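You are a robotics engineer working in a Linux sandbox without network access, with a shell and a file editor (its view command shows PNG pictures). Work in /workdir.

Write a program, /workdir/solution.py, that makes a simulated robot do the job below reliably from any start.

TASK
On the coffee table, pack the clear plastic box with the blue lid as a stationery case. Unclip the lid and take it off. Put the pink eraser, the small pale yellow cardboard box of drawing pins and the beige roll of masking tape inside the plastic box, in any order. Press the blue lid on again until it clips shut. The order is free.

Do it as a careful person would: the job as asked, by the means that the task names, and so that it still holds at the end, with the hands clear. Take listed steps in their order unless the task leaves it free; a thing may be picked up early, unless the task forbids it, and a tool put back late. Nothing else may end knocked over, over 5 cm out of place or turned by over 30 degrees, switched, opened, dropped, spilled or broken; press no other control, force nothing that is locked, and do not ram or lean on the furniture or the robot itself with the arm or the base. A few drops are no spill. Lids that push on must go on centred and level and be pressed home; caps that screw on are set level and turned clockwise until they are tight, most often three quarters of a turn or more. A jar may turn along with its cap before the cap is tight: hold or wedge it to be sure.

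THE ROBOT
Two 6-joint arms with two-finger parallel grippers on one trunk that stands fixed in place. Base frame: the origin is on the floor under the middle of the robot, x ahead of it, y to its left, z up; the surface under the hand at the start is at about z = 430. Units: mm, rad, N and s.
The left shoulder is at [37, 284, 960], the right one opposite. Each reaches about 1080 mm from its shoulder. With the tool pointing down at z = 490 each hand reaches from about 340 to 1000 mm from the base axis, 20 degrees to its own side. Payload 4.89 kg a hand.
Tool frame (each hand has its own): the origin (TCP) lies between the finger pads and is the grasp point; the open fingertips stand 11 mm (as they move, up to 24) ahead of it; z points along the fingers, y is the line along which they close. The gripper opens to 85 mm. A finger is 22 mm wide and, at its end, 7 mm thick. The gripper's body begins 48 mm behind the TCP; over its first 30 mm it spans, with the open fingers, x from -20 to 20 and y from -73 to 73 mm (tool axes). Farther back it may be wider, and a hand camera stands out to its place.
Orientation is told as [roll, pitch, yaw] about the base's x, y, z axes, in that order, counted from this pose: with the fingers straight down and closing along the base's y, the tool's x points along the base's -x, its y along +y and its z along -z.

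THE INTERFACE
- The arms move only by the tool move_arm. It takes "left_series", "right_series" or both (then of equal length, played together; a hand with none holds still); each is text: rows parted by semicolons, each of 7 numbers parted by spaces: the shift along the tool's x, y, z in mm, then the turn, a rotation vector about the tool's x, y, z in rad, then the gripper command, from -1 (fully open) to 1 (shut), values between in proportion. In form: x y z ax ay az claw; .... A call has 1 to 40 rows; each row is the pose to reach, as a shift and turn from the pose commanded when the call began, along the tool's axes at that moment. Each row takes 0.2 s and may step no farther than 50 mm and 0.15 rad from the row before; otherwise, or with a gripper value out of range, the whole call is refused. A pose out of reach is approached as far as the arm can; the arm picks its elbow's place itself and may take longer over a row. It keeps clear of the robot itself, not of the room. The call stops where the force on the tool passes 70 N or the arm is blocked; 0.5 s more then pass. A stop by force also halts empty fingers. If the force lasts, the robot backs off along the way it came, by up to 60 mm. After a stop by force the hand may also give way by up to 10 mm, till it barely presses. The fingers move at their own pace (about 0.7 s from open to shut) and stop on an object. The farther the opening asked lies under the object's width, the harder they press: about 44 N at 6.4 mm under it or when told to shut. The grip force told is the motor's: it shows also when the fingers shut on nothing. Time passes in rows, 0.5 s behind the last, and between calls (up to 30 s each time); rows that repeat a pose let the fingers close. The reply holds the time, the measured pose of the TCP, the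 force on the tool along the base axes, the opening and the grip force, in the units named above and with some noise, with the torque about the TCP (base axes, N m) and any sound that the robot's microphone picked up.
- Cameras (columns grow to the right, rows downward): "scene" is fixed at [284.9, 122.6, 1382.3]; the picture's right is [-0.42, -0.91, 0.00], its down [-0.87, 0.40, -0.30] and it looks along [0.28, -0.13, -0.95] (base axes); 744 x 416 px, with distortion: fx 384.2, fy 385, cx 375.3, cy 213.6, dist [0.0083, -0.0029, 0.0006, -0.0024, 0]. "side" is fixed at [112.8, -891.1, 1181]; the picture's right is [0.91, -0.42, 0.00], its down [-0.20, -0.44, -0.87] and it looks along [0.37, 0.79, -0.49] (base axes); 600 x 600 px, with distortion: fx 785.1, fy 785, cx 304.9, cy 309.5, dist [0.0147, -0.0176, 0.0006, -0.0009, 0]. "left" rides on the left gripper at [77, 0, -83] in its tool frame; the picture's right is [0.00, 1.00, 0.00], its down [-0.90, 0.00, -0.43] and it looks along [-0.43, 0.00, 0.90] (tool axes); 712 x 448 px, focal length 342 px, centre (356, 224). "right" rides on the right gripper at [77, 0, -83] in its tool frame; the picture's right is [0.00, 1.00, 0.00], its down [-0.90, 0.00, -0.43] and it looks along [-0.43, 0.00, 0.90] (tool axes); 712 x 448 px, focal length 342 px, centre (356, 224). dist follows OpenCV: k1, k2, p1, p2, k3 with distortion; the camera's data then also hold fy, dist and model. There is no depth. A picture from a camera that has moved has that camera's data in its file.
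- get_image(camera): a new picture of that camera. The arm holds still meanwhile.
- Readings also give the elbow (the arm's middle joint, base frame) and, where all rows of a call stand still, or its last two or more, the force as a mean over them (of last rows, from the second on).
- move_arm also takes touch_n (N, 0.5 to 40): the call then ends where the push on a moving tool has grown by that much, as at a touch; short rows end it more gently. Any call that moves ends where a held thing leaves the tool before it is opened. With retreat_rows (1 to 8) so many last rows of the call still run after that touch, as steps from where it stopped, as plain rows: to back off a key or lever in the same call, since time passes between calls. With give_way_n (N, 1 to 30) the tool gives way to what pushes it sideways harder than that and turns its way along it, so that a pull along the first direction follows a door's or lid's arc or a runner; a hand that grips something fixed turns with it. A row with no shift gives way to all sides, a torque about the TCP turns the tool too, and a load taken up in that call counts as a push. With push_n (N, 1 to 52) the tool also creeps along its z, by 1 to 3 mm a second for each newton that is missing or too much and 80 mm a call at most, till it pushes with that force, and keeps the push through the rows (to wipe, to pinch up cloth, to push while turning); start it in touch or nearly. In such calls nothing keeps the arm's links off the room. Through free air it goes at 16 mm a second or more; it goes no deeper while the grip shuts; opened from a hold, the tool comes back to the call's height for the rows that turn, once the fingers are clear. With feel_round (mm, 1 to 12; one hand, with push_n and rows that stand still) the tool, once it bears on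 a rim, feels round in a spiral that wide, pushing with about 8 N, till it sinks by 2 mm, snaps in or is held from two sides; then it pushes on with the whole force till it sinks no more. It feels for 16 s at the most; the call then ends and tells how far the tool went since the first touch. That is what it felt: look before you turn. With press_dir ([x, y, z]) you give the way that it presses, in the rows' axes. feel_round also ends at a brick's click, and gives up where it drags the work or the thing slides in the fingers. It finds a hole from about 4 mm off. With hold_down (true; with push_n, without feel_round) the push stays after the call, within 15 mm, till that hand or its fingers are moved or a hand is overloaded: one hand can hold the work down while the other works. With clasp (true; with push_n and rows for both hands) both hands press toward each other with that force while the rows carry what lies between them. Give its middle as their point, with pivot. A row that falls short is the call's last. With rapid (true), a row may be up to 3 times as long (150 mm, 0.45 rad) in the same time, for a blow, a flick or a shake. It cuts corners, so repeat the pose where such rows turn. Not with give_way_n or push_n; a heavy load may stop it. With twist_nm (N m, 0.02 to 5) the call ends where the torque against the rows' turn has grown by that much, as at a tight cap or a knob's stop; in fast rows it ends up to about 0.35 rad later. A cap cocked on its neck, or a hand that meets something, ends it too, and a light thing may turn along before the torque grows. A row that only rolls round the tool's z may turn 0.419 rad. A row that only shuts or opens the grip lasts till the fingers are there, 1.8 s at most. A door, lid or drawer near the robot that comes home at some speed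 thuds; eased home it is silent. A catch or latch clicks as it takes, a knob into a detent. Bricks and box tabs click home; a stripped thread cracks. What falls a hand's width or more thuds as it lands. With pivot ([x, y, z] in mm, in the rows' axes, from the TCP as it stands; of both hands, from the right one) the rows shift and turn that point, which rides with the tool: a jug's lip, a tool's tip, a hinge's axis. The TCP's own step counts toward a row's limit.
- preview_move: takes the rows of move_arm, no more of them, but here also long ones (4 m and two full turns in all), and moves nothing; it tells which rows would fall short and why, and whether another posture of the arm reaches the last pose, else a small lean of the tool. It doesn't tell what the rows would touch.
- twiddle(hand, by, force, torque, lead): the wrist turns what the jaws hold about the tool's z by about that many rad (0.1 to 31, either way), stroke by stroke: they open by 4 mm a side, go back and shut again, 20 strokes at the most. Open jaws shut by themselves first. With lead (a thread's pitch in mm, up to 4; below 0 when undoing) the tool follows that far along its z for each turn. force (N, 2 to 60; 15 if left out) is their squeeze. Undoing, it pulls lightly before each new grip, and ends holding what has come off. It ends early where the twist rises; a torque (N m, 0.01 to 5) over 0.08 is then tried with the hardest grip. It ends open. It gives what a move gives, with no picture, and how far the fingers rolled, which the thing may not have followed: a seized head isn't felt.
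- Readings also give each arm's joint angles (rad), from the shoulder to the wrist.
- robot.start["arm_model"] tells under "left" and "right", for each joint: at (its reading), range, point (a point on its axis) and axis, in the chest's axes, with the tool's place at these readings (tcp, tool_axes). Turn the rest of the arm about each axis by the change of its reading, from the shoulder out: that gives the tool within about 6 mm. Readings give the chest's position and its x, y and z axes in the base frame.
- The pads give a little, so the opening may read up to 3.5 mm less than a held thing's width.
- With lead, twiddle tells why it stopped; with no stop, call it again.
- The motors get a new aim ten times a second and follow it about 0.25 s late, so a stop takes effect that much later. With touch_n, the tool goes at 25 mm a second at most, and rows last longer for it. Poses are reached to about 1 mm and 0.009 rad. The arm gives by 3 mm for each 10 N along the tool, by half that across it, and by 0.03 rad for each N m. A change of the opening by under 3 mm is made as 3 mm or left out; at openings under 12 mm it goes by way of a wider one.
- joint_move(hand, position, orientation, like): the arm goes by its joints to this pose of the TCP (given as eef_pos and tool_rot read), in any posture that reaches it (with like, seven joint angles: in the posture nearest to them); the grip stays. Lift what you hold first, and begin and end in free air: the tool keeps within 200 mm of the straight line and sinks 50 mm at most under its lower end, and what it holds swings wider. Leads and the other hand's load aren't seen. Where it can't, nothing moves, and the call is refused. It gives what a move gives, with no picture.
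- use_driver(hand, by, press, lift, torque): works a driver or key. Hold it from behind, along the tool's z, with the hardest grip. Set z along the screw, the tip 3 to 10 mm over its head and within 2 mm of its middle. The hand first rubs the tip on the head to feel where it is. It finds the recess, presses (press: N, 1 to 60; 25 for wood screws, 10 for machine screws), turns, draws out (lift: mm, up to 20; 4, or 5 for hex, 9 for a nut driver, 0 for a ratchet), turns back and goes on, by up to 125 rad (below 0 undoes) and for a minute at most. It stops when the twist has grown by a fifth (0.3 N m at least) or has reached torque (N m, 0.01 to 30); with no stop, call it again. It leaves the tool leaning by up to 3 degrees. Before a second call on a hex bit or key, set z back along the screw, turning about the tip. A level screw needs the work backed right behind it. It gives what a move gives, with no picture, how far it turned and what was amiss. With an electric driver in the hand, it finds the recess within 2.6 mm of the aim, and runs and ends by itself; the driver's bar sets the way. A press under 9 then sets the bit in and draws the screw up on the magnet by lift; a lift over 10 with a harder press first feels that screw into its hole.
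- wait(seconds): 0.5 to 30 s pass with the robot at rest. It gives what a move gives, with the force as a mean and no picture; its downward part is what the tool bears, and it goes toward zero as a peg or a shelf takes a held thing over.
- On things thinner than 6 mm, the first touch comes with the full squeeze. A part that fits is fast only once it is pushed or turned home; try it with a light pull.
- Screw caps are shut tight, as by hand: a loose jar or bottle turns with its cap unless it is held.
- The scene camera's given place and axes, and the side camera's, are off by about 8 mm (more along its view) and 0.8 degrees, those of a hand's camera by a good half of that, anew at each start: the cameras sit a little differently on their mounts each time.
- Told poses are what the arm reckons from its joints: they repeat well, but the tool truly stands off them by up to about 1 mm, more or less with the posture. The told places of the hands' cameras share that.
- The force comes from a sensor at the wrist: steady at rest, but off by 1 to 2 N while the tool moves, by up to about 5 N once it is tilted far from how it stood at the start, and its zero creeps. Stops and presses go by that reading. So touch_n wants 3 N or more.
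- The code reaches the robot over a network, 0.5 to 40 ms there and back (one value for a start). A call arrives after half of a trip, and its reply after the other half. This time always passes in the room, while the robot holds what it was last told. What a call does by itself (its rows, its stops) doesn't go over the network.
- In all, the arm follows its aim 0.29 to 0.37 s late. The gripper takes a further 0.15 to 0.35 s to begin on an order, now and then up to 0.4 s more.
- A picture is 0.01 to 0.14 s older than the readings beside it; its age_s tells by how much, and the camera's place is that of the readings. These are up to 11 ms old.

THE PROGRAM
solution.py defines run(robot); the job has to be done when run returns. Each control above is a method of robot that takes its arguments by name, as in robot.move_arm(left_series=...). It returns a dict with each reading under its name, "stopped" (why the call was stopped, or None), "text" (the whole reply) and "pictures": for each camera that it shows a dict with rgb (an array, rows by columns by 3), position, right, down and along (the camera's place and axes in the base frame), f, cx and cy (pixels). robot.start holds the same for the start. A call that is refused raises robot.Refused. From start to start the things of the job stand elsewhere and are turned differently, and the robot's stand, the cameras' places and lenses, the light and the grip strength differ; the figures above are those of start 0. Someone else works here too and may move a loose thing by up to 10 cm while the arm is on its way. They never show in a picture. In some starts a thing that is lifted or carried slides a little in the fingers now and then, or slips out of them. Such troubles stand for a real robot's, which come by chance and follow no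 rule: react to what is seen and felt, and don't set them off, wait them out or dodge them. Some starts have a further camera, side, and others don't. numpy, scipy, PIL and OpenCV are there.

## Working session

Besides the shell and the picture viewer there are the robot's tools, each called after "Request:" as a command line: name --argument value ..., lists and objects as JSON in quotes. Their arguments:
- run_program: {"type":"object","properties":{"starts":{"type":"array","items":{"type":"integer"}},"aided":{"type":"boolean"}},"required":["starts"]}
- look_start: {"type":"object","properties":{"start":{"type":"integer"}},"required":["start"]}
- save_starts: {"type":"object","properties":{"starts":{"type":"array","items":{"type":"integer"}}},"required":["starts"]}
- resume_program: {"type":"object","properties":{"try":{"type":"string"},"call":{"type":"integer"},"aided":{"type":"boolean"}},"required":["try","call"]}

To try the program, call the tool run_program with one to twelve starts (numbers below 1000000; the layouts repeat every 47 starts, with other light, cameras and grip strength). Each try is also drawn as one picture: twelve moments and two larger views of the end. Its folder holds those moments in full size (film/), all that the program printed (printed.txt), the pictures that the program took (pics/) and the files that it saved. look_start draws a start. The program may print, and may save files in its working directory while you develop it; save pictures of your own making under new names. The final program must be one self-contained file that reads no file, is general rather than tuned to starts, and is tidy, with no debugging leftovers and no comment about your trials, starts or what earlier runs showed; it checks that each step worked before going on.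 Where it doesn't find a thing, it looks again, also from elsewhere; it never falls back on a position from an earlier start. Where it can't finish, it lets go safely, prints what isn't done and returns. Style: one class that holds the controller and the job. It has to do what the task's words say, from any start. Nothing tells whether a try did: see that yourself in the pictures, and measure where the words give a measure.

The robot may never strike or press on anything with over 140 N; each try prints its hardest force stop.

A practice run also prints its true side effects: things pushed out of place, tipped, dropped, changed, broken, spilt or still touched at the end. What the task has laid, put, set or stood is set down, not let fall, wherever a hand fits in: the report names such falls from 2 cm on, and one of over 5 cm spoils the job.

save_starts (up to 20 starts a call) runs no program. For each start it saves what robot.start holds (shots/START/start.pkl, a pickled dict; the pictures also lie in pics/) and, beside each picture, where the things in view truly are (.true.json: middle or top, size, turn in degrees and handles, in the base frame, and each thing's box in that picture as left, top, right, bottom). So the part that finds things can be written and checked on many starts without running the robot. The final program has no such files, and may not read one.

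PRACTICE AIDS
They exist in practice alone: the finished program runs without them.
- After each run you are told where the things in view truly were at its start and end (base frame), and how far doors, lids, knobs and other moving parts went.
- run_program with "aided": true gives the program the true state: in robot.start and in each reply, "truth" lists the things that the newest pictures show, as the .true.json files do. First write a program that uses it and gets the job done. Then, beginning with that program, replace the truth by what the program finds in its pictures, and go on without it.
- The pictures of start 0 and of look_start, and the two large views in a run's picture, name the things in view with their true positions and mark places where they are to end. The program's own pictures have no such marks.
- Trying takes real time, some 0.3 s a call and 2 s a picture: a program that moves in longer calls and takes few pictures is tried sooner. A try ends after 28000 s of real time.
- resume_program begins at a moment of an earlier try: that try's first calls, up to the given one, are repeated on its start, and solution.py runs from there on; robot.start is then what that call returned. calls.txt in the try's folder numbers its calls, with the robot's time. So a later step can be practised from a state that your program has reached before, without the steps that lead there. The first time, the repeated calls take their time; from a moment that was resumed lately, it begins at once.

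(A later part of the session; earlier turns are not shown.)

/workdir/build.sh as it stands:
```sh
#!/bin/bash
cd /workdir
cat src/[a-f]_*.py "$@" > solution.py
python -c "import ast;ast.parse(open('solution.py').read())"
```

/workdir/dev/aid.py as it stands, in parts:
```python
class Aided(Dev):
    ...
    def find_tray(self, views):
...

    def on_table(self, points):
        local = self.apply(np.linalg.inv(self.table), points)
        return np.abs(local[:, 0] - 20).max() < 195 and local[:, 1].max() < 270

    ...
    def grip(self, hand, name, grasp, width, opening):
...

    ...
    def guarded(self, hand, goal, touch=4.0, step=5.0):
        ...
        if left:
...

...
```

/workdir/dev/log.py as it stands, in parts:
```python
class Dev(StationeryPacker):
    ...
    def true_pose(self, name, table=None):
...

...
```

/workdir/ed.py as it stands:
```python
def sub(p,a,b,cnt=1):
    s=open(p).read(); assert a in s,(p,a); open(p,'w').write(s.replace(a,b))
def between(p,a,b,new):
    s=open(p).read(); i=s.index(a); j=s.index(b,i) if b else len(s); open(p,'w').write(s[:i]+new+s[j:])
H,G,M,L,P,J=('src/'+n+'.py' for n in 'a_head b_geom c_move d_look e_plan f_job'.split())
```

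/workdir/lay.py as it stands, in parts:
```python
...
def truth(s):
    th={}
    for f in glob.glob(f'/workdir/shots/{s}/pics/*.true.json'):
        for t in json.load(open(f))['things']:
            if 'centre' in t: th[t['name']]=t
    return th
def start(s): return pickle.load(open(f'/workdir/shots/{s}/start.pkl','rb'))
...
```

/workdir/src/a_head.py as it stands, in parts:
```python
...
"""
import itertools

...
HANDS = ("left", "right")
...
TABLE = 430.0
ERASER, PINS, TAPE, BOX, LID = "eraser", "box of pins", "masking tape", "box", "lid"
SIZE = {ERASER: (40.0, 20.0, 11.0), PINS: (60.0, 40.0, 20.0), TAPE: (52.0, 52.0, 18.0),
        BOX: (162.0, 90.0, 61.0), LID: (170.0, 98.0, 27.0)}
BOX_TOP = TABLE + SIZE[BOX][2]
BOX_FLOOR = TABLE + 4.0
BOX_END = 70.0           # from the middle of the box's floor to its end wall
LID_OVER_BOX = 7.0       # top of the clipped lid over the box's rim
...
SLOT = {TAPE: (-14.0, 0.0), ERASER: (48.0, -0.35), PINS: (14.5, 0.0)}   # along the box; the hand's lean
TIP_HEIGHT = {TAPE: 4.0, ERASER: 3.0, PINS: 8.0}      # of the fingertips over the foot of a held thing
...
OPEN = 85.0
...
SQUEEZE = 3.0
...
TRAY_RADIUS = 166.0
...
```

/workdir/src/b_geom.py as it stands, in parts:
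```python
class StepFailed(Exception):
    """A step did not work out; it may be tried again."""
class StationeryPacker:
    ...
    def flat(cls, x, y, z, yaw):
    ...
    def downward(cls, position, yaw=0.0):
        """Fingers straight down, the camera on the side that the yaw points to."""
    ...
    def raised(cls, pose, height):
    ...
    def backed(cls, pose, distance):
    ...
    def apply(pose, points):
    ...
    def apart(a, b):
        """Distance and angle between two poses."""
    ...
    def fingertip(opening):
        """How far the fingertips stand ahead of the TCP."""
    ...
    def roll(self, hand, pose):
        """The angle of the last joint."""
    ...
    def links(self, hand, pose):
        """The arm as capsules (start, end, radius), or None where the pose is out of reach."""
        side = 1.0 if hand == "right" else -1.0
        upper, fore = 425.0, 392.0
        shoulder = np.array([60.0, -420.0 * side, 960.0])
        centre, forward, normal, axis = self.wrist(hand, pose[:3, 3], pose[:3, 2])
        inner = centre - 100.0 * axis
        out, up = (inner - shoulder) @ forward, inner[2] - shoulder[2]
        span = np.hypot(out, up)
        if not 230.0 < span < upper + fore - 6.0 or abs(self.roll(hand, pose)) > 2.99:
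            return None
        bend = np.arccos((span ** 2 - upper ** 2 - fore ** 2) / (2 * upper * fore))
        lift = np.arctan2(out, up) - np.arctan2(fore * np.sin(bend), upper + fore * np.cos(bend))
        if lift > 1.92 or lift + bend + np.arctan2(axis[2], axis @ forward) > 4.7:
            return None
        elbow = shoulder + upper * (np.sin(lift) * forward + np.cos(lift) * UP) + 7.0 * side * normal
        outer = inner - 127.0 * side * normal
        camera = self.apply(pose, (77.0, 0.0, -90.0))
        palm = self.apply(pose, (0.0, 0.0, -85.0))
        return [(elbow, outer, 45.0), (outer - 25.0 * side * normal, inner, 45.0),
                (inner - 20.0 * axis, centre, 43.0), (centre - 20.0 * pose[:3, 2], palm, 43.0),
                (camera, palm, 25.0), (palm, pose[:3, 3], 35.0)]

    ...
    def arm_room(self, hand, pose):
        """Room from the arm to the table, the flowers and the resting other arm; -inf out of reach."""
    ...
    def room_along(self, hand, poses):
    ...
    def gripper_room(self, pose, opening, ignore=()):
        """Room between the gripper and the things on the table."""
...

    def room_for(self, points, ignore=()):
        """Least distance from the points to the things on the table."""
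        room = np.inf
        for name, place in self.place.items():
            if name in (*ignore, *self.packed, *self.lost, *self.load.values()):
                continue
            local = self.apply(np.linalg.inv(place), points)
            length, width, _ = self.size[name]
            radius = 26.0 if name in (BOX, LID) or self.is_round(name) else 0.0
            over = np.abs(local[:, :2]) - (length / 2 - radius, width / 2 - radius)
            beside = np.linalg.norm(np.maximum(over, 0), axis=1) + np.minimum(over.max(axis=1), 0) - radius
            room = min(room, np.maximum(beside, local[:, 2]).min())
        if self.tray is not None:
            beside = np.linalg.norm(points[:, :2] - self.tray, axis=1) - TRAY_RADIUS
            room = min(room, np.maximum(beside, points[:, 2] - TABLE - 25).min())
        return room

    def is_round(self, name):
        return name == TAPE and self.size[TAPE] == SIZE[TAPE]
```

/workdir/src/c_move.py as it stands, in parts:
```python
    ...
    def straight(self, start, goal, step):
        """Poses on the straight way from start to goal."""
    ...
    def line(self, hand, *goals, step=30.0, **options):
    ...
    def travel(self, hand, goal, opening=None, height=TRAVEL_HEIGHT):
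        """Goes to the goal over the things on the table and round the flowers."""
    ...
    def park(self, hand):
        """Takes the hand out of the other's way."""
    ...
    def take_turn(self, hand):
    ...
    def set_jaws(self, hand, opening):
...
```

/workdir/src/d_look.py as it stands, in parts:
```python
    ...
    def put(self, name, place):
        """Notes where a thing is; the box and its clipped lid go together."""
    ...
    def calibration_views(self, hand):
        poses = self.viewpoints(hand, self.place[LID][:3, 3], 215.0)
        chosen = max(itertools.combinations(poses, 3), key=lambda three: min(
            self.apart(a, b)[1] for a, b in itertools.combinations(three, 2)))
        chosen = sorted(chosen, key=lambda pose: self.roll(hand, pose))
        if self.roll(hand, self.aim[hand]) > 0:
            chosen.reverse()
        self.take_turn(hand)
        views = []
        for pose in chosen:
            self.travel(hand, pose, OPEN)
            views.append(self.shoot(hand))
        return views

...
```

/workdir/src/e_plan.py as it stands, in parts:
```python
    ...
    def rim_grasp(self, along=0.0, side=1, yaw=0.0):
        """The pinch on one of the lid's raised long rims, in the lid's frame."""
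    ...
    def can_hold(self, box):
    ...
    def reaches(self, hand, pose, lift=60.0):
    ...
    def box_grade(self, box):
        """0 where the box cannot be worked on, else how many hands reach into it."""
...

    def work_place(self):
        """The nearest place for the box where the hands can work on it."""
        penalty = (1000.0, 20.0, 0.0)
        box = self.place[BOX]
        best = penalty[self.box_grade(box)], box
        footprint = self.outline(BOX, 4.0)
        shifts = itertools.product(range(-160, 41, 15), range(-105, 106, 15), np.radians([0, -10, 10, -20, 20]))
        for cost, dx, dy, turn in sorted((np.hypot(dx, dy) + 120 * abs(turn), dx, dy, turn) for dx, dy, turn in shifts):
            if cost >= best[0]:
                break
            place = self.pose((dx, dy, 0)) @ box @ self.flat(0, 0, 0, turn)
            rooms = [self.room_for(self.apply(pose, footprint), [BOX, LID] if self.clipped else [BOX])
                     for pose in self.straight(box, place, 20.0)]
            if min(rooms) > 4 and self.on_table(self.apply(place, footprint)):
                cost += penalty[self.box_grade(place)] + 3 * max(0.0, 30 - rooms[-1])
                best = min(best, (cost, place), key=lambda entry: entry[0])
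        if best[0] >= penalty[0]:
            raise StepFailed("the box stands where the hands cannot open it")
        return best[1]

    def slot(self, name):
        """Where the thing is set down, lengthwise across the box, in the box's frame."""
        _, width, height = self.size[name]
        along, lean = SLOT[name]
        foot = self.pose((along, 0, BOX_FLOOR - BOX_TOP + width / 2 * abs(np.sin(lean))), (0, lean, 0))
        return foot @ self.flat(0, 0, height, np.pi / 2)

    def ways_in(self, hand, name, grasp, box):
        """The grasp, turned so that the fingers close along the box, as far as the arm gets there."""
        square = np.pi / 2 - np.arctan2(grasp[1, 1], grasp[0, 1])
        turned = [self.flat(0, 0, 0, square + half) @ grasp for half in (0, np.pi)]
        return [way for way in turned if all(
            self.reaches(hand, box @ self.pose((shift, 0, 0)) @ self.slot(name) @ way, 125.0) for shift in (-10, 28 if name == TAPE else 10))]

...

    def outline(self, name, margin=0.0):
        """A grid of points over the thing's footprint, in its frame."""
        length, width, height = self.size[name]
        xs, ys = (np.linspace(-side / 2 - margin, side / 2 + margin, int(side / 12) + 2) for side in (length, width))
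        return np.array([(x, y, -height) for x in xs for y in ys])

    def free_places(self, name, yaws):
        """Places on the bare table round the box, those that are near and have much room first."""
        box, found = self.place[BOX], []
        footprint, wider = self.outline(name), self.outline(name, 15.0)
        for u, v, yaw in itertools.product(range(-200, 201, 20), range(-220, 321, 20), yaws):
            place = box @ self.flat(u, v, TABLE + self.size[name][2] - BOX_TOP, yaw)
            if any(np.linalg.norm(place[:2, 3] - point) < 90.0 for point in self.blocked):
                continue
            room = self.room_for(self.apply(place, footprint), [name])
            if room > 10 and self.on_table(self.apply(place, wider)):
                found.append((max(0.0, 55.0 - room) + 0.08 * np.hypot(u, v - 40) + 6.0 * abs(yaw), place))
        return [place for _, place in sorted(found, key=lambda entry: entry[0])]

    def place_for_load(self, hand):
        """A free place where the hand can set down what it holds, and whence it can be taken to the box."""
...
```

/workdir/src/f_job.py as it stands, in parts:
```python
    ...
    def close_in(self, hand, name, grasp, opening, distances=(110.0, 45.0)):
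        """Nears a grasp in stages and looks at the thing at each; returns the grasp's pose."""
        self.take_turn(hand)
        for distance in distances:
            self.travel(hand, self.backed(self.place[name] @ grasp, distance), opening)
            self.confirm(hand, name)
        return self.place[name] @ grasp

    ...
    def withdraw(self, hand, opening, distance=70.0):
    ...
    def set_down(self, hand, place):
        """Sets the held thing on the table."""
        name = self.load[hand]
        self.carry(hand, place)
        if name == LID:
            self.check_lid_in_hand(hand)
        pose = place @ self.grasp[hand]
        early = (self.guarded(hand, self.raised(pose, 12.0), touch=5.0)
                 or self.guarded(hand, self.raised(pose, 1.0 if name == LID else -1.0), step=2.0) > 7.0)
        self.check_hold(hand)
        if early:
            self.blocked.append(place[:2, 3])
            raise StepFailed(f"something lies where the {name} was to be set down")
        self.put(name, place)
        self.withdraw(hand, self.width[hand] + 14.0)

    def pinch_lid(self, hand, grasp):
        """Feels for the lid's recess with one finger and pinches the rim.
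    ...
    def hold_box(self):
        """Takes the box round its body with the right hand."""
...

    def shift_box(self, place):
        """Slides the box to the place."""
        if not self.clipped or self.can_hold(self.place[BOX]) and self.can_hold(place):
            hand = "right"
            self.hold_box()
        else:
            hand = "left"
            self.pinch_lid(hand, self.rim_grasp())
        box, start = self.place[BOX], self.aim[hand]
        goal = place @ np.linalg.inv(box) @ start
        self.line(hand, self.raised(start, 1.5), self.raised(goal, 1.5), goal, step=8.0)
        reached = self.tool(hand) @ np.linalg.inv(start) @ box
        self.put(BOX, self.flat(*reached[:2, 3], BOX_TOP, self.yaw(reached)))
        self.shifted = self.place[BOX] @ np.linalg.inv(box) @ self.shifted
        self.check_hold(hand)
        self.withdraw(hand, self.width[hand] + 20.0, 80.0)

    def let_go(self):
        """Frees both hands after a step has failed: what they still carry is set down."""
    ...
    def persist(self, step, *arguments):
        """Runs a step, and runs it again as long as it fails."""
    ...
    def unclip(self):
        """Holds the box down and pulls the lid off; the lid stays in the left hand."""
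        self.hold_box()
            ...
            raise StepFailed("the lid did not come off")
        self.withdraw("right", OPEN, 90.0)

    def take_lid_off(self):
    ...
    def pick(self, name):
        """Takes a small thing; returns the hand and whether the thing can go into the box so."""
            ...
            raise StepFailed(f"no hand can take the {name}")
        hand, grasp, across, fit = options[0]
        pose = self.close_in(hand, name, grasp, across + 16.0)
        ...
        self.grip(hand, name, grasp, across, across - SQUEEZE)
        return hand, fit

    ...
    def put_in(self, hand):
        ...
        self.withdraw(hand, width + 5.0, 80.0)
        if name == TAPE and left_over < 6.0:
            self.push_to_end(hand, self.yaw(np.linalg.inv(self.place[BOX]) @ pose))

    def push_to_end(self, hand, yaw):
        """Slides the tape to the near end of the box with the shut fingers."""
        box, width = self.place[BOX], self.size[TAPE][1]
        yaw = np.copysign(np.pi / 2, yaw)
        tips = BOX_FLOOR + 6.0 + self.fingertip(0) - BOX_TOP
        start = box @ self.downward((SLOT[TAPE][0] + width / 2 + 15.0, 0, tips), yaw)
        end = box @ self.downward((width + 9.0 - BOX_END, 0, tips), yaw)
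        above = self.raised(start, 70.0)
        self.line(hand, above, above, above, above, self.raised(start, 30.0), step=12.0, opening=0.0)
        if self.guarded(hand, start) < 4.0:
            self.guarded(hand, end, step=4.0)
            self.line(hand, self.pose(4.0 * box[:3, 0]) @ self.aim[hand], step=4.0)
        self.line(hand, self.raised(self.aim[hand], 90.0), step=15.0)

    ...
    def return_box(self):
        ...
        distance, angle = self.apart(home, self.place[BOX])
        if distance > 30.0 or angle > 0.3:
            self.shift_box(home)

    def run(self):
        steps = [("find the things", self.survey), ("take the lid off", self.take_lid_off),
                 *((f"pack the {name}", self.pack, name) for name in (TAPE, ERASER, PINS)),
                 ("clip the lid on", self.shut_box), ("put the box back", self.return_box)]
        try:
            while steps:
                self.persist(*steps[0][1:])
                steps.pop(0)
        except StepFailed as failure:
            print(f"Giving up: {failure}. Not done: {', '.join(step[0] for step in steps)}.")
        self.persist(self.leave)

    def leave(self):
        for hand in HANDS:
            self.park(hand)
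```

```bash
cd /workdir && python - <<'E'
from lay import *
m=start(0)['arm_model']
for j in m['left']['joints'] if isinstance(m['left'],dict) and 'joints' in m['left'] else [m['left']]: print(j)
E
head -20 runs/022_start1/printed.txt | cut -c1-200
cat > dev/off.py <<'E'
import sys,pickle,numpy as np
sys.path.insert(0,'/workdir')
import glob
exec(''.join(open(f).read() for f in sorted(glob.glob('/workdir/src/[a-f]*.py')))+open('/workdir/dev/log.py').read()+open('/workdir/dev/aid.py').read())
from lay import truth,start
np.set_printoptions(precision=1,suppress=True,linewidth=200)
def job(s,cls=None):
    class R: start=start(s%47)
    j=(cls or Aided)(R); j.truth=truth(s%47); j.tray=j.find_tray([])
    j.put(BOX,j.table)
    for n in (TAPE,ERASER,PINS): j.put(n,j.true_pose(n))
    return j
E
cat > dev/t1.py <<'E'
exec(open('/workdir/dev/off.py').read())
j=job(33); j.place[ERASER]=j.flat(979,-175,441,np.radians(-131))
name=ERASER; length,width,height=SIZE[name]
for hand in HANDS:
  for turn in range(0,360,90):
    o=[]
    for lean in (0,12,-12,24,-24,36,-36,48,-48):
        across = length if turn % 180 else width
        tilt = np.radians(lean)
        middle = j.downward((0, 0, -height / 2), np.radians(turn)) @ j.pose(turn=(0, tilt, 0))
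        ahead = (height / 2 - TIP_HEIGHT[name] - 11.0 * abs(np.sin(tilt))) / np.cos(tilt)
        pose = j.place[name]@j.backed(middle, j.fingertip(across) - ahead)
        o.append('%d:%.0f/%.0f/%.0f,%.0f'%(lean,*[j.arm_room(hand,p) for p in (pose,j.backed(pose,110),j.raised(pose,90))],j.gripper_room(pose,across+16,[name])))
    print(hand,turn,' '.join(o).replace('-inf','x'))
for s in (9,36):
    j=job(s); B=j.place[BOX]; print(s,B[:2,3])
    for dy in range(105,-106,-15):
        print('%4d'%dy,' '.join(''.join(str(j.box_grade(j.pose((dx,dy,0))@B@j.flat(0,0,0,t))) for t in (-0.35,0,0.35))+('*' if j.room_for(j.apply(j.pose((dx,dy,0))@B,j.outline(BOX,4)),[BOX,LID])<4 else ' ') for dx in range(-160,41,15)))
E
python dev/t1.py
```

```text
{'at': [0.16546, 0.58277, 0.0, 1.83521, 2.41815, 1.57062, 0.16528], 'range': [[-2.96706, 2.96706], [-1.65806, 1.95477], [0.0, 0.0], [0.03491, 2.86234], [-1.15192, 4.76475], [-2.96706, 2.96706], [-3.05433, 3.05433]], 'point': [[60.0, 420.0, 0.0], [37.3, 283.9, 0.0], [37.3, 283.9, 0.0], [289.6, 374.6, 354.8], [545.5, 331.8, 61.0], [524.6, 206.6, 61.0], [623.3, 190.1, -39.0]], 'axis': [[0.0, 0.0, -1.0], [0.1647, 0.9864, 0.0], [0.0, 0.0, 0.0], [0.1647, 0.9864, 0.0], [-0.1647, -0.9864, 0.0], [0.9864, -0.1647, 0.0001], [0.0, 0.0003, 1.0]], 'slides': [False, False, False, False, False, False, False], 'tcp': [623.3, 190.1, -181.0], 'tool_axes': [[-1.0, 0.0001, 0.0], [0.0001, 1.0, -0.0003], [0.0, -0.0003, -1.0]]}
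t86 grip right box gap 76.8 33.0
   touch in pinch_lid left left 3.2 [636.9   1.9 516.2]
t101 grip left lid gap 12.0 32.8
   t104.0 heard: pop
   t109.7 left hand out of reach, approached as far as the arm can: row 5 (row 5: the arm would meet the other arm; short by 6.0 mm and 0.0 rad)
Trying again: the left arm was stopped on its way.
   t110.6 right hand out of reach, approached as far as the arm can: row 1 (row 1: the arm would meet the other arm; short by 13.0 mm and 0.0 rad)
   t111.5 right hand out of reach, approached as far as the arm can: row 1 (row 1: the arm would meet the other arm; short by 35.0 mm and 0.0 rad)
Trying again: the right arm was stopped on its way.
   t112.4 right hand out of reach, approached as far as the arm can: row 1 (row 1: the arm would meet the other arm; short by 13.0 mm and 0.0 rad)
   t113.4 right hand out of reach, approached as far as the arm can: row 1 (row 1: the arm would meet the other arm; short by 35.0 mm and 0.0 rad)
Trying again: the right arm was stopped on its way.
   t114.2 right hand out of reach, approached as far as the arm can: row 1 (row 1: the arm would meet the other arm; short by 13.0 mm and 0.0 rad)
   t115.2 right hand out of reach, approached as far as the arm can: row 1 (row 1: the arm would meet the other arm; short by 35.0 mm and 0.0 rad)
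Trying again: the right arm was stopped on its way.
   t116.0 right hand out of reach, approached as far as the arm can: row 1 (row 1: the arm would meet the other arm; short by 13.0 mm and 0.0 rad)
   t117.0 right hand out of reach, approached as far as the arm can: row 1 (row 1: the arm would meet the other arm; short by 35.0 mm and 0.0 rad)
Trying again: the right arm was stopped on its way.
   t117.8 right hand out of reach, approached as far as the arm can: row 1 (row 1: the arm would meet the other arm; short by 13.0 mm and 0.0 rad)
   t118.8 right hand out of reach, approached as far as the arm can: row 1 (row 1: the arm would meet the other arm; short by 35.0 mm and 0.0 rad)
left 0 0:x/x/x,-4 12:x/x/x,-4 -12:x/x/x,-4 24:x/x/x,-4 -24:x/x/x,-4 36:x/x/x,-6 -36:x/x/x,-3 48:x/x/x,-7 -48:x/x/x,-2
left 90 0:x/x/x,10 12:x/x/x,11 -12:x/x/x,6 24:x/x/x,13 -24:x/x/x,2 36:x/x/x,17 -36:x/x/x,-3 48:x/118/x,22 -48:x/x/x,-8
left 180 0:x/x/x,-4 12:x/x/x,-4 -12:x/x/x,-4 24:x/x/x,-4 -24:x/x/x,-4 36:x/x/x,-3 -36:x/x/x,-6 48:x/x/x,-2 -48:x/x/x,-7
left 270 0:x/x/x,10 12:x/x/x,6 -12:x/x/x,11 24:x/x/x,2 -24:x/x/x,13 36:x/x/x,-3 -36:x/x/x,17 48:x/x/x,-8 -48:x/118/x,22
right 0 0:x/x/x,-4 12:x/x/x,-4 -12:x/14/x,-4 24:x/x/x,-4 -24:x/66/40,-4 36:x/x/x,-6 -36:7/71/47,-3 48:x/x/x,-7 -48:9/60/47,-2
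right 90 0:x/x/x,10 12:x/x/x,11 -12:x/x/x,6 24:x/72/x,13 -24:x/x/x,2 36:x/121/58,17 -36:x/x/x,-3 48:x/122/x,22 -48:x/x/x,-8
right 180 0:x/x/x,-4 12:x/14/x,-4 -12:x/x/x,-4 24:x/55/40,-4 -24:x/x/x,-4 36:7/71/47,-3 -36:x/x/x,-6 48:9/60/47,-2 -48:x/x/x,-7
right 270 0:x/x/x,10 12:x/x/x,6 -12:x/x/x,11 24:x/x/x,2 -24:x/111/x,13 36:x/x/x,-3 -36:x/121/58,17 48:x/x/x,-8 -48:x/122/x,22
9 [904.  33.]
 105 011* 011* 011* 011* 011* 011* 011* 011  010  010  000  000  000  000 
  90 011* 011* 011* 011* 011* 011* 011* 011* 011  000  000  000  000  000 
  75 011* 011* 011* 011* 011* 011* 011* 011* 011* 001  000  000  000  000 
  60 022* 011* 011* 011* 011* 011* 011* 011* 011* 000* 000  000  000  000 
  45 022* 012* 011* 011* 011* 011* 011* 011* 001* 000* 000* 000  000  000 
  30 022* 022* 011* 011* 011* 011* 011* 011* 000* 000* 000* 000  000  000 
  15 022* 022* 022* 011* 011* 011* 011* 001* 000* 000* 000  000  000  000 
   0 022* 022* 022* 012* 011* 011* 011* 001* 000* 000  000  000  000  000 
 -15 022* 022* 022* 022* 011* 011* 001* 000* 000  000  000  000  000  000 
 -30 022* 022* 022* 022* 022* 011* 001* 000  000  000  000  000  000  000 
 -45 022* 022* 022* 022* 022* 001* 000  000  000  000  000  000  000  000 
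 -60 022* 022* 022* 022* 022* 011  000  000  000  000  000  000  000  000 
 -75 022* 022* 022* 022* 012  011  000  000  000  000  000  000  000  000 
 -90 022* 022* 022* 022  011  011  011  000  000  000  000  000  000  000 
-105 022* 022* 022  012* 011  011  111  000  000  000  000  000  000  000 
36 [ 915. -120.]
 105 022* 022* 022* 022* 012* 000* 000* 000* 000* 000* 000* 000* 000* 000*
  90 022* 022* 022* 022* 012* 000* 000* 000* 000* 000* 000* 000* 000* 000*
  75 022* 022* 022* 022* 011* 011* 000* 000* 000* 000* 000* 000* 000* 000*
  60 022* 022* 022* 011* 011* 011* 000* 000* 000* 000* 000* 000* 000* 000 
  45 022* 022* 012* 011* 111* 111* 001* 000* 000* 000* 000* 000* 000  000 
  30 222* 122* 111* 111* 111* 011* 000* 000* 000* 000* 000* 000  000  000 
  15 122* 111* 111* 111* 111* 011* 000* 000* 000* 000* 000  000  000  000 
   0 112* 111* 111* 111* 011* 000* 000* 000* 000* 000  000  000  000  000 
 -15 111* 111* 111* 011* 000* 000* 000* 000* 000  000  000  000  000  000 
 -30 111* 111* 111* 010* 000* 000* 000* 000  000  000  000  000  000  000 
 -45 111  111* 010* 000* 000* 000* 000  000  000  000  000  000  000  000 
 -60 111  011  000  000  000  000  000  000  000  000  000  000  000  000 
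 -75 011  000  000  000  000  000  000  000  000  000  000  000  000  000 
 -90 000  000  000  000  000  000  000  000  000  000  000  000  000  000 
-105 000  000  000  000  000  000  000  000  000  000* 000* 000* 000* 000 
```

```bash
cd /workdir && cat > dev/t2.py <<'E'
exec(open('/workdir/dev/off.py').read())
rng=np.random.default_rng(0)
def feas(j,name,leans,offs,margin,lift,armmin):
    length,width,height=SIZE[name]
    for lean in leans:
      for hand in HANDS:
        for turn in range(0,360,30 if name==TAPE else 90):
          for off in ((0,) if name==TAPE else offs):
            across = length if turn % 180 else width
            tilt = np.radians(lean)
            middle = j.downward((0, 0, -height / 2), np.radians(turn+off)) @ j.pose(turn=(0, tilt, 0))
            ahead = (height / 2 - TIP_HEIGHT[name] - 11.0 * abs(np.sin(tilt))) / np.cos(tilt)
            pose = j.place[name]@j.backed(middle, j.fingertip(across) - ahead)
            if j.room_along(hand,[pose,j.backed(pose,110),j.raised(pose,lift)])<armmin: continue
            span=across*np.cos(np.radians(off))+(length+width-across)*abs(np.sin(np.radians(off)))*0.55
            if min(j.gripper_room(j.backed(pose,b),span+margin,[name]) for b in (0,15,35))>=-1: return True
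    return False
L1=(0,12,-12,24,-24,36,-36); L2=L1+(48,-48,60,-60)
opts={'now':(L1,(0,),16,90,5),'lean':(L2,(0,),16,90,5),'+m10':(L2,(0,),10,90,5),'+off':(L2,(0,20,-20),10,90,5),'+lift':(L2,(0,20,-20),10,30,5)}
bad={k:[] for k in opts}; n=0; rmax=0
for s in range(47):
    j=job(s)
    for name in (TAPE,ERASER,PINS):
        p0=j.place[name]; rmax=max(rmax,np.hypot(*p0[:2,3]))
        for k in range(9):
            a=rng.uniform(0,7); d=rng.uniform(50,100) if k else 0
            p=j.pose((d*np.cos(a),d*np.sin(a),0))@p0; j.place[name]=p
            if k and (np.hypot(*p[:2,3])>1000 or j.room_for(j.apply(p,j.outline(name)),[name])<5): continue
            n+=1
            for key,o in opts.items():
                if feas(j,name,*o): break
                bad[key].append((s,name[:4],k>0,*j.apply(np.linalg.inv(j.table),p[:3,3])[:2].round(),int(np.hypot(*p[:2,3]))))
        j.place[name]=p0
print(n,rmax,{k:len(v) for k,v in bad.items()})
print([b for b in bad['now'] if not b[2]])
for b in bad['+lift']: print(*b)
E
time python dev/t2.py
```

```text
1080 979.8469268207152 {'now': 10, 'lean': 10, '+m10': 10, '+off': 7, '+lift': 7}
[]
18 eras True 83.0 -172.0 937
30 eras True 95.0 -157.0 966
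30 eras True 64.0 -194.0 969
30 eras True 82.0 -172.0 967
30 eras True 75.0 -197.0 979
41 eras True 74.0 -208.0 995
41 eras True 68.0 -180.0 970
real	0m4.946s
user	0m4.382s
sys	0m0.295s
```

```bash
cd /workdir && python - <<'E'
from ed import *
between(G,'    def room_for(self','    def is_round','''    def distance(self, name, place, points):
        """Least distance from the points to a thing at that place, or to the space under it."""
        local = self.apply(np.linalg.inv(place), points)
        length, width, _ = self.size[name]
        radius = 26.0 if name in (BOX, LID) or self.is_round(name) else 0.0
        over = np.abs(local[:, :2]) - (length / 2 - radius, width / 2 - radius)
        beside = np.linalg.norm(np.maximum(over, 0), axis=1) + np.minimum(over.max(axis=1), 0) - radius
        return np.maximum(beside, local[:, 2]).min()

    def room_for(self, points, ignore=()):
        """Least distance from the points to the things on the table."""
        absent = (*ignore, *self.packed, *self.lost, *self.load.values())
        rooms = [self.distance(name, place, points) for name, place in self.place.items() if name not in absent]
        if self.tray is not None:
            beside = np.linalg.norm(points[:, :2] - self.tray, axis=1) - TRAY_RADIUS
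            rooms.append(np.maximum(beside, points[:, 2] - TABLE - 23.0).min())
        return min(rooms, default=np.inf)

''')
sub(G,'upper + fore - 6.0','upper + fore - 8.0')
sub(H,'SIZE = {','SMALL_THINGS = (TAPE, ERASER, PINS)      # in the order of packing\nSIZE = {')
between(P,'    def work_place','    def slot','''    def in_the_way(self, place):
        """The small things that the box would meet or crowd when slid to the place."""
        way = np.vstack([self.apply(pose, self.outline(BOX)) for pose in self.straight(self.place[BOX], place, 20.0)])
        end = self.apply(place, self.outline(BOX))
        return [name for name in SMALL_THINGS if name not in (*self.packed, *self.lost)
                and min(self.distance(name, self.place[name], way), self.distance(name, self.place[name], end) - 14) < 6]

    def work_place(self):
        """The nearest place for the box where the hands can work on it."""
        penalty = (1000.0, 20.0, 0.0)
        box = self.place[BOX]
        best = penalty[self.box_grade(box)], box
        shifts = itertools.product(range(-195, 61, 15), range(-120, 121, 15), np.radians([0, -10, 10, -20, 20]))
        for cost, dx, dy, turn in sorted((np.hypot(dx, dy) + 120 * abs(turn), dx, dy, turn) for dx, dy, turn in shifts):
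            if cost >= best[0]:
                break
            place = self.pose((dx, dy, 0)) @ box @ self.flat(0, 0, 0, turn)
            footprint = self.apply(place, self.outline(BOX, 8.0))
            fixed = self.room_for(footprint, (*SMALL_THINGS, BOX, *([LID] if self.clipped else [])))
            if fixed > 10 and self.on_table(footprint) and self.slider(place):
                cost += penalty[self.box_grade(place)] + 60 * len(self.in_the_way(place))
                best = min(best, (cost, place), key=lambda entry: entry[0])
        if best[0] >= penalty[0]:
            raise StepFailed("the box stands where the hands cannot work on it")
        return best[1]

    def slider(self, place):
        """The hand that can slide the box to the place, or None."""
        ends = self.place[BOX], place
        if all(self.can_hold(box) for box in ends):
            return "right"
        if self.clipped and all(self.reaches("left", self.raised(box, LID_OVER_BOX) @ self.rim_grasp()) for box in ends):
            return "left"
        return None

''')
between(P,'        return [way for way in turned if all(','    def outline','''        slots = [box @ self.pose((shift, 0, 0)) @ self.slot(name) for shift in (-10, 10)]
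        return [way for way in turned if all(self.reaches(hand, slot @ way, 125.0) for slot in slots)]

    def grasps(self, name):
        """Ways to take a small thing, the best first: (hand, grasp, width, opening, fit for packing)."""
        length, width, height = self.size[name]
        turns = [(turn, 0) for turn in range(0, 360, 30)] if self.is_round(name) else itertools.product(
            range(0, 360, 90), (0, 20, -20))
        found = []
        for (turn, skew), hand, lean in itertools.product(turns, HANDS, (0, 12, -12, 24, -24, 36, -36, 48, -48)):
            across, along = (length, width) if turn % 180 else (width, length)
            tilt = np.radians(lean)
            middle = self.downward((0, 0, -height / 2), np.radians(turn + skew)) @ self.pose(turn=(0, tilt, 0))
            ahead = (height / 2 - TIP_HEIGHT[name] - 11.0 * abs(np.sin(tilt))) / np.cos(tilt)
            grasp = self.backed(middle, self.fingertip(across) - ahead)
            pose = self.place[name] @ grasp
            arm = self.room_along(hand, [pose, self.backed(pose, 110), self.raised(pose, 90)])
            if arm < 5:
                continue
            opening = across + 16.0 + 0.4 * abs(skew)
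            room = min(self.gripper_room(self.backed(pose, back), opening, [name]) for back in (0, 15, 35))
            if room < -2:
                continue
            fit = (across == width and abs(lean) < 15 and not skew
                   and bool(self.ways_in(hand, name, grasp, self.place[BOX])))
            cost = (abs(lean) + 2 * abs(skew) + 30 * (not fit) + 8 * max(0, 8 - room) + 1.5 * max(0, 45 - arm)
                    + abs(self.roll(hand, pose)))
            found.append((cost, hand, grasp, across, opening - 2 * max(0.0, 1 - room), fit))
        return [entry[1:] for entry in sorted(found, key=lambda entry: entry[0])]

''')
sub(P,"across, along = (length, width) if turn % 180 else (width, length)","across = length if turn % 180 else width")
between(P,'            if any(np.linalg.norm(place[:2, 3] - point)','            if room > 10 and','''            points = self.apply(place, footprint)
            room = min([self.room_for(points, [name])] + [self.distance(LID, zone, points) for zone in self.blocked])
''')
sub(J,'self.blocked.append(place[:2, 3])','self.blocked.append(place)')
between(J,'    def shift_box','        box, start = self.place[BOX], self.aim[hand]','''    def shift_box(self, place):
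        """Slides the box to the place, after taking aside what lies in its way."""
        self.blocked = self.straight(self.place[BOX], place, 40.0)
        for name in self.in_the_way(place):
            hand, _ = self.pick(name)
            self.set_down(hand, self.place_for_load(hand))
        self.blocked = []
        hand = self.slider(place)
        if hand == "right":
            self.hold_box()
        else:
            self.pinch_lid("left", self.rim_grasp())
''')
sub(J,'''        hand = self.slider(place)
        if hand == "right":''','''        hand = self.slider(place) or "left"
        if hand == "right":''')
sub(J,'''        self.withdraw("right", OPEN, 90.0)
''','''        self.withdraw("right", OPEN, 120.0)
        self.park("right")
''')
between(J,'        hand, grasp, across, fit = options[0]','        return hand, fit','''        hand, grasp, across, opening, fit = options[0]
        pose = self.close_in(hand, name, grasp, opening)
        self.line(hand, self.backed(pose, 32.0), step=12.0)
        if self.guarded(hand, pose) > 3.0:
            raise StepFailed(f"the fingers met something beside the {name}")
        skew = (np.arctan2(grasp[1, 1], grasp[0, 1]) + np.pi / 4) % (np.pi / 2) - np.pi / 4
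        self.grip(hand, name, self.flat(0, 0, 0, -skew) @ grasp, across, across - SQUEEZE)
''')
between(J,'        if name == TAPE and left_over < 6.0:','        above = self.raised(start, 70.0)','''        if name == TAPE and left_over < 6.0:
            self.push_to_end(hand)

    def push_to_end(self, nearest):
        """Slides the tape to the near end of the box with the shut fingers, to make room for the rest."""
        box, width = self.place[BOX], self.size[TAPE][1]
        tips = BOX_FLOOR + 6.0 + self.fingertip(0) - BOX_TOP
        ways = [(hand, [box @ self.downward((along, 0, tips), yaw)
                        for along in (SLOT[TAPE][0] + width / 2 + 13.0, width + 9.0 - BOX_END)])
                for hand in HANDS for yaw in (np.pi / 2, -np.pi / 2)]
        ways = [way for way in ways if all(self.reaches(way[0], pose, 90.0) for pose in way[1])]
        if not ways:
            return
        hand, (start, end) = min(ways, key=lambda way: 10 * (way[0] != nearest) + self.apart(self.aim[way[0]], way[1][0])[1])
''')
sub(J,'''        above = self.raised(start, 70.0)
        self.line(hand, above, above, above, above, self.raised(start, 30.0), step=12.0, opening=0.0)
''','''        self.take_turn(hand)
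        self.travel(hand, self.raised(start, 80.0), 0.0)
        self.set_jaws(hand, 0.0)
        self.line(hand, self.raised(start, 30.0), step=12.0)
''')
between(J,'        if distance > 30.0 or angle > 0.3:',None,'''        if distance > 30.0 or angle > 0.3:
            way = [place for place in self.straight(self.place[BOX], home, 5.0) if self.slider(place)]
            if not way or self.apart(way[-1], home)[0] > 30.0:
                raise StepFailed("no hand reaches to slide the box back")
            self.shift_box(way[-1])

    def leave(self):
        """Puts down what a hand may still hold, right where it is, and takes both hands away."""
        for hand in HANDS:
            if self.load[hand] is not None:
                self.guarded(hand, self.raised(self.aim[hand], TABLE + 25.0 - self.aim[hand][2, 3]))
                self.withdraw(hand, self.width[hand] + 14.0)
        for hand in HANDS * 2:
            with contextlib.suppress(StepFailed):
                self.park(hand)

    def run(self):
        steps = [("find the things", self.survey), ("take the lid off", self.take_lid_off),
                 *((f"pack the {name}", self.pack, name) for name in SMALL_THINGS),
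                 ("clip the lid on", self.shut_box), ("put the box back", self.return_box)]
        try:
            while steps:
                self.persist(*steps[0][1:])
                steps.pop(0)
        except StepFailed as failure:
            print(f"Giving up: {failure}. Not done: {', '.join(step[0] for step in steps)}.")
            with contextlib.suppress(StepFailed):
                self.let_go()
        self.leave()
''')
sub(H,'import itertools','import contextlib\nimport itertools')
sub(L,'''        chosen = max(itertools.combinations(poses, 3),''','''        chosen = poses if len(poses) < 4 else max(itertools.combinations(poses, 3),''')
sub('dev/aid.py',"return np.abs(local[:, 0] - 20).max() < 195 and local[:, 1].max() < 270","return local[:, 0].min() > (-250 if self.table[0, 3] > 880 else -175) and local[:, 0].max() < 215 and local[:, 1].max() < 270")
E
cat > dev/t3.py <<'E'
exec(open('/workdir/dev/off.py').read())
import time
for s in range(47):
    j=job(s); t=time.time()
    try: p=j.work_place()
    except StepFailed as e: print(s,e); continue
    if p is not j.place[BOX]: print(s,(p-j.place[BOX])[:2,3],round(np.degrees(j.yaw(p)-j.yaw(j.place[BOX]))),j.slider(p),j.in_the_way(p),j.box_grade(p),'%.1fs'%(time.time()-t))
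E
python dev/t3.py; ./build.sh dev/log.py dev/aid.py
```

```text
8 [-30.   0.] 0 right [] 1 0.2s
9 [-75. -90.] 0 right [] 1 2.6s
12 [0. 0.] 10 left [] 2 0.0s
29 [-15.   0.] 10 left [] 2 0.1s
36 [-75.  45.] 0 right ['box of pins'] 1 2.6s
46 [0. 0.] 10 left [] 2 0.0s
```

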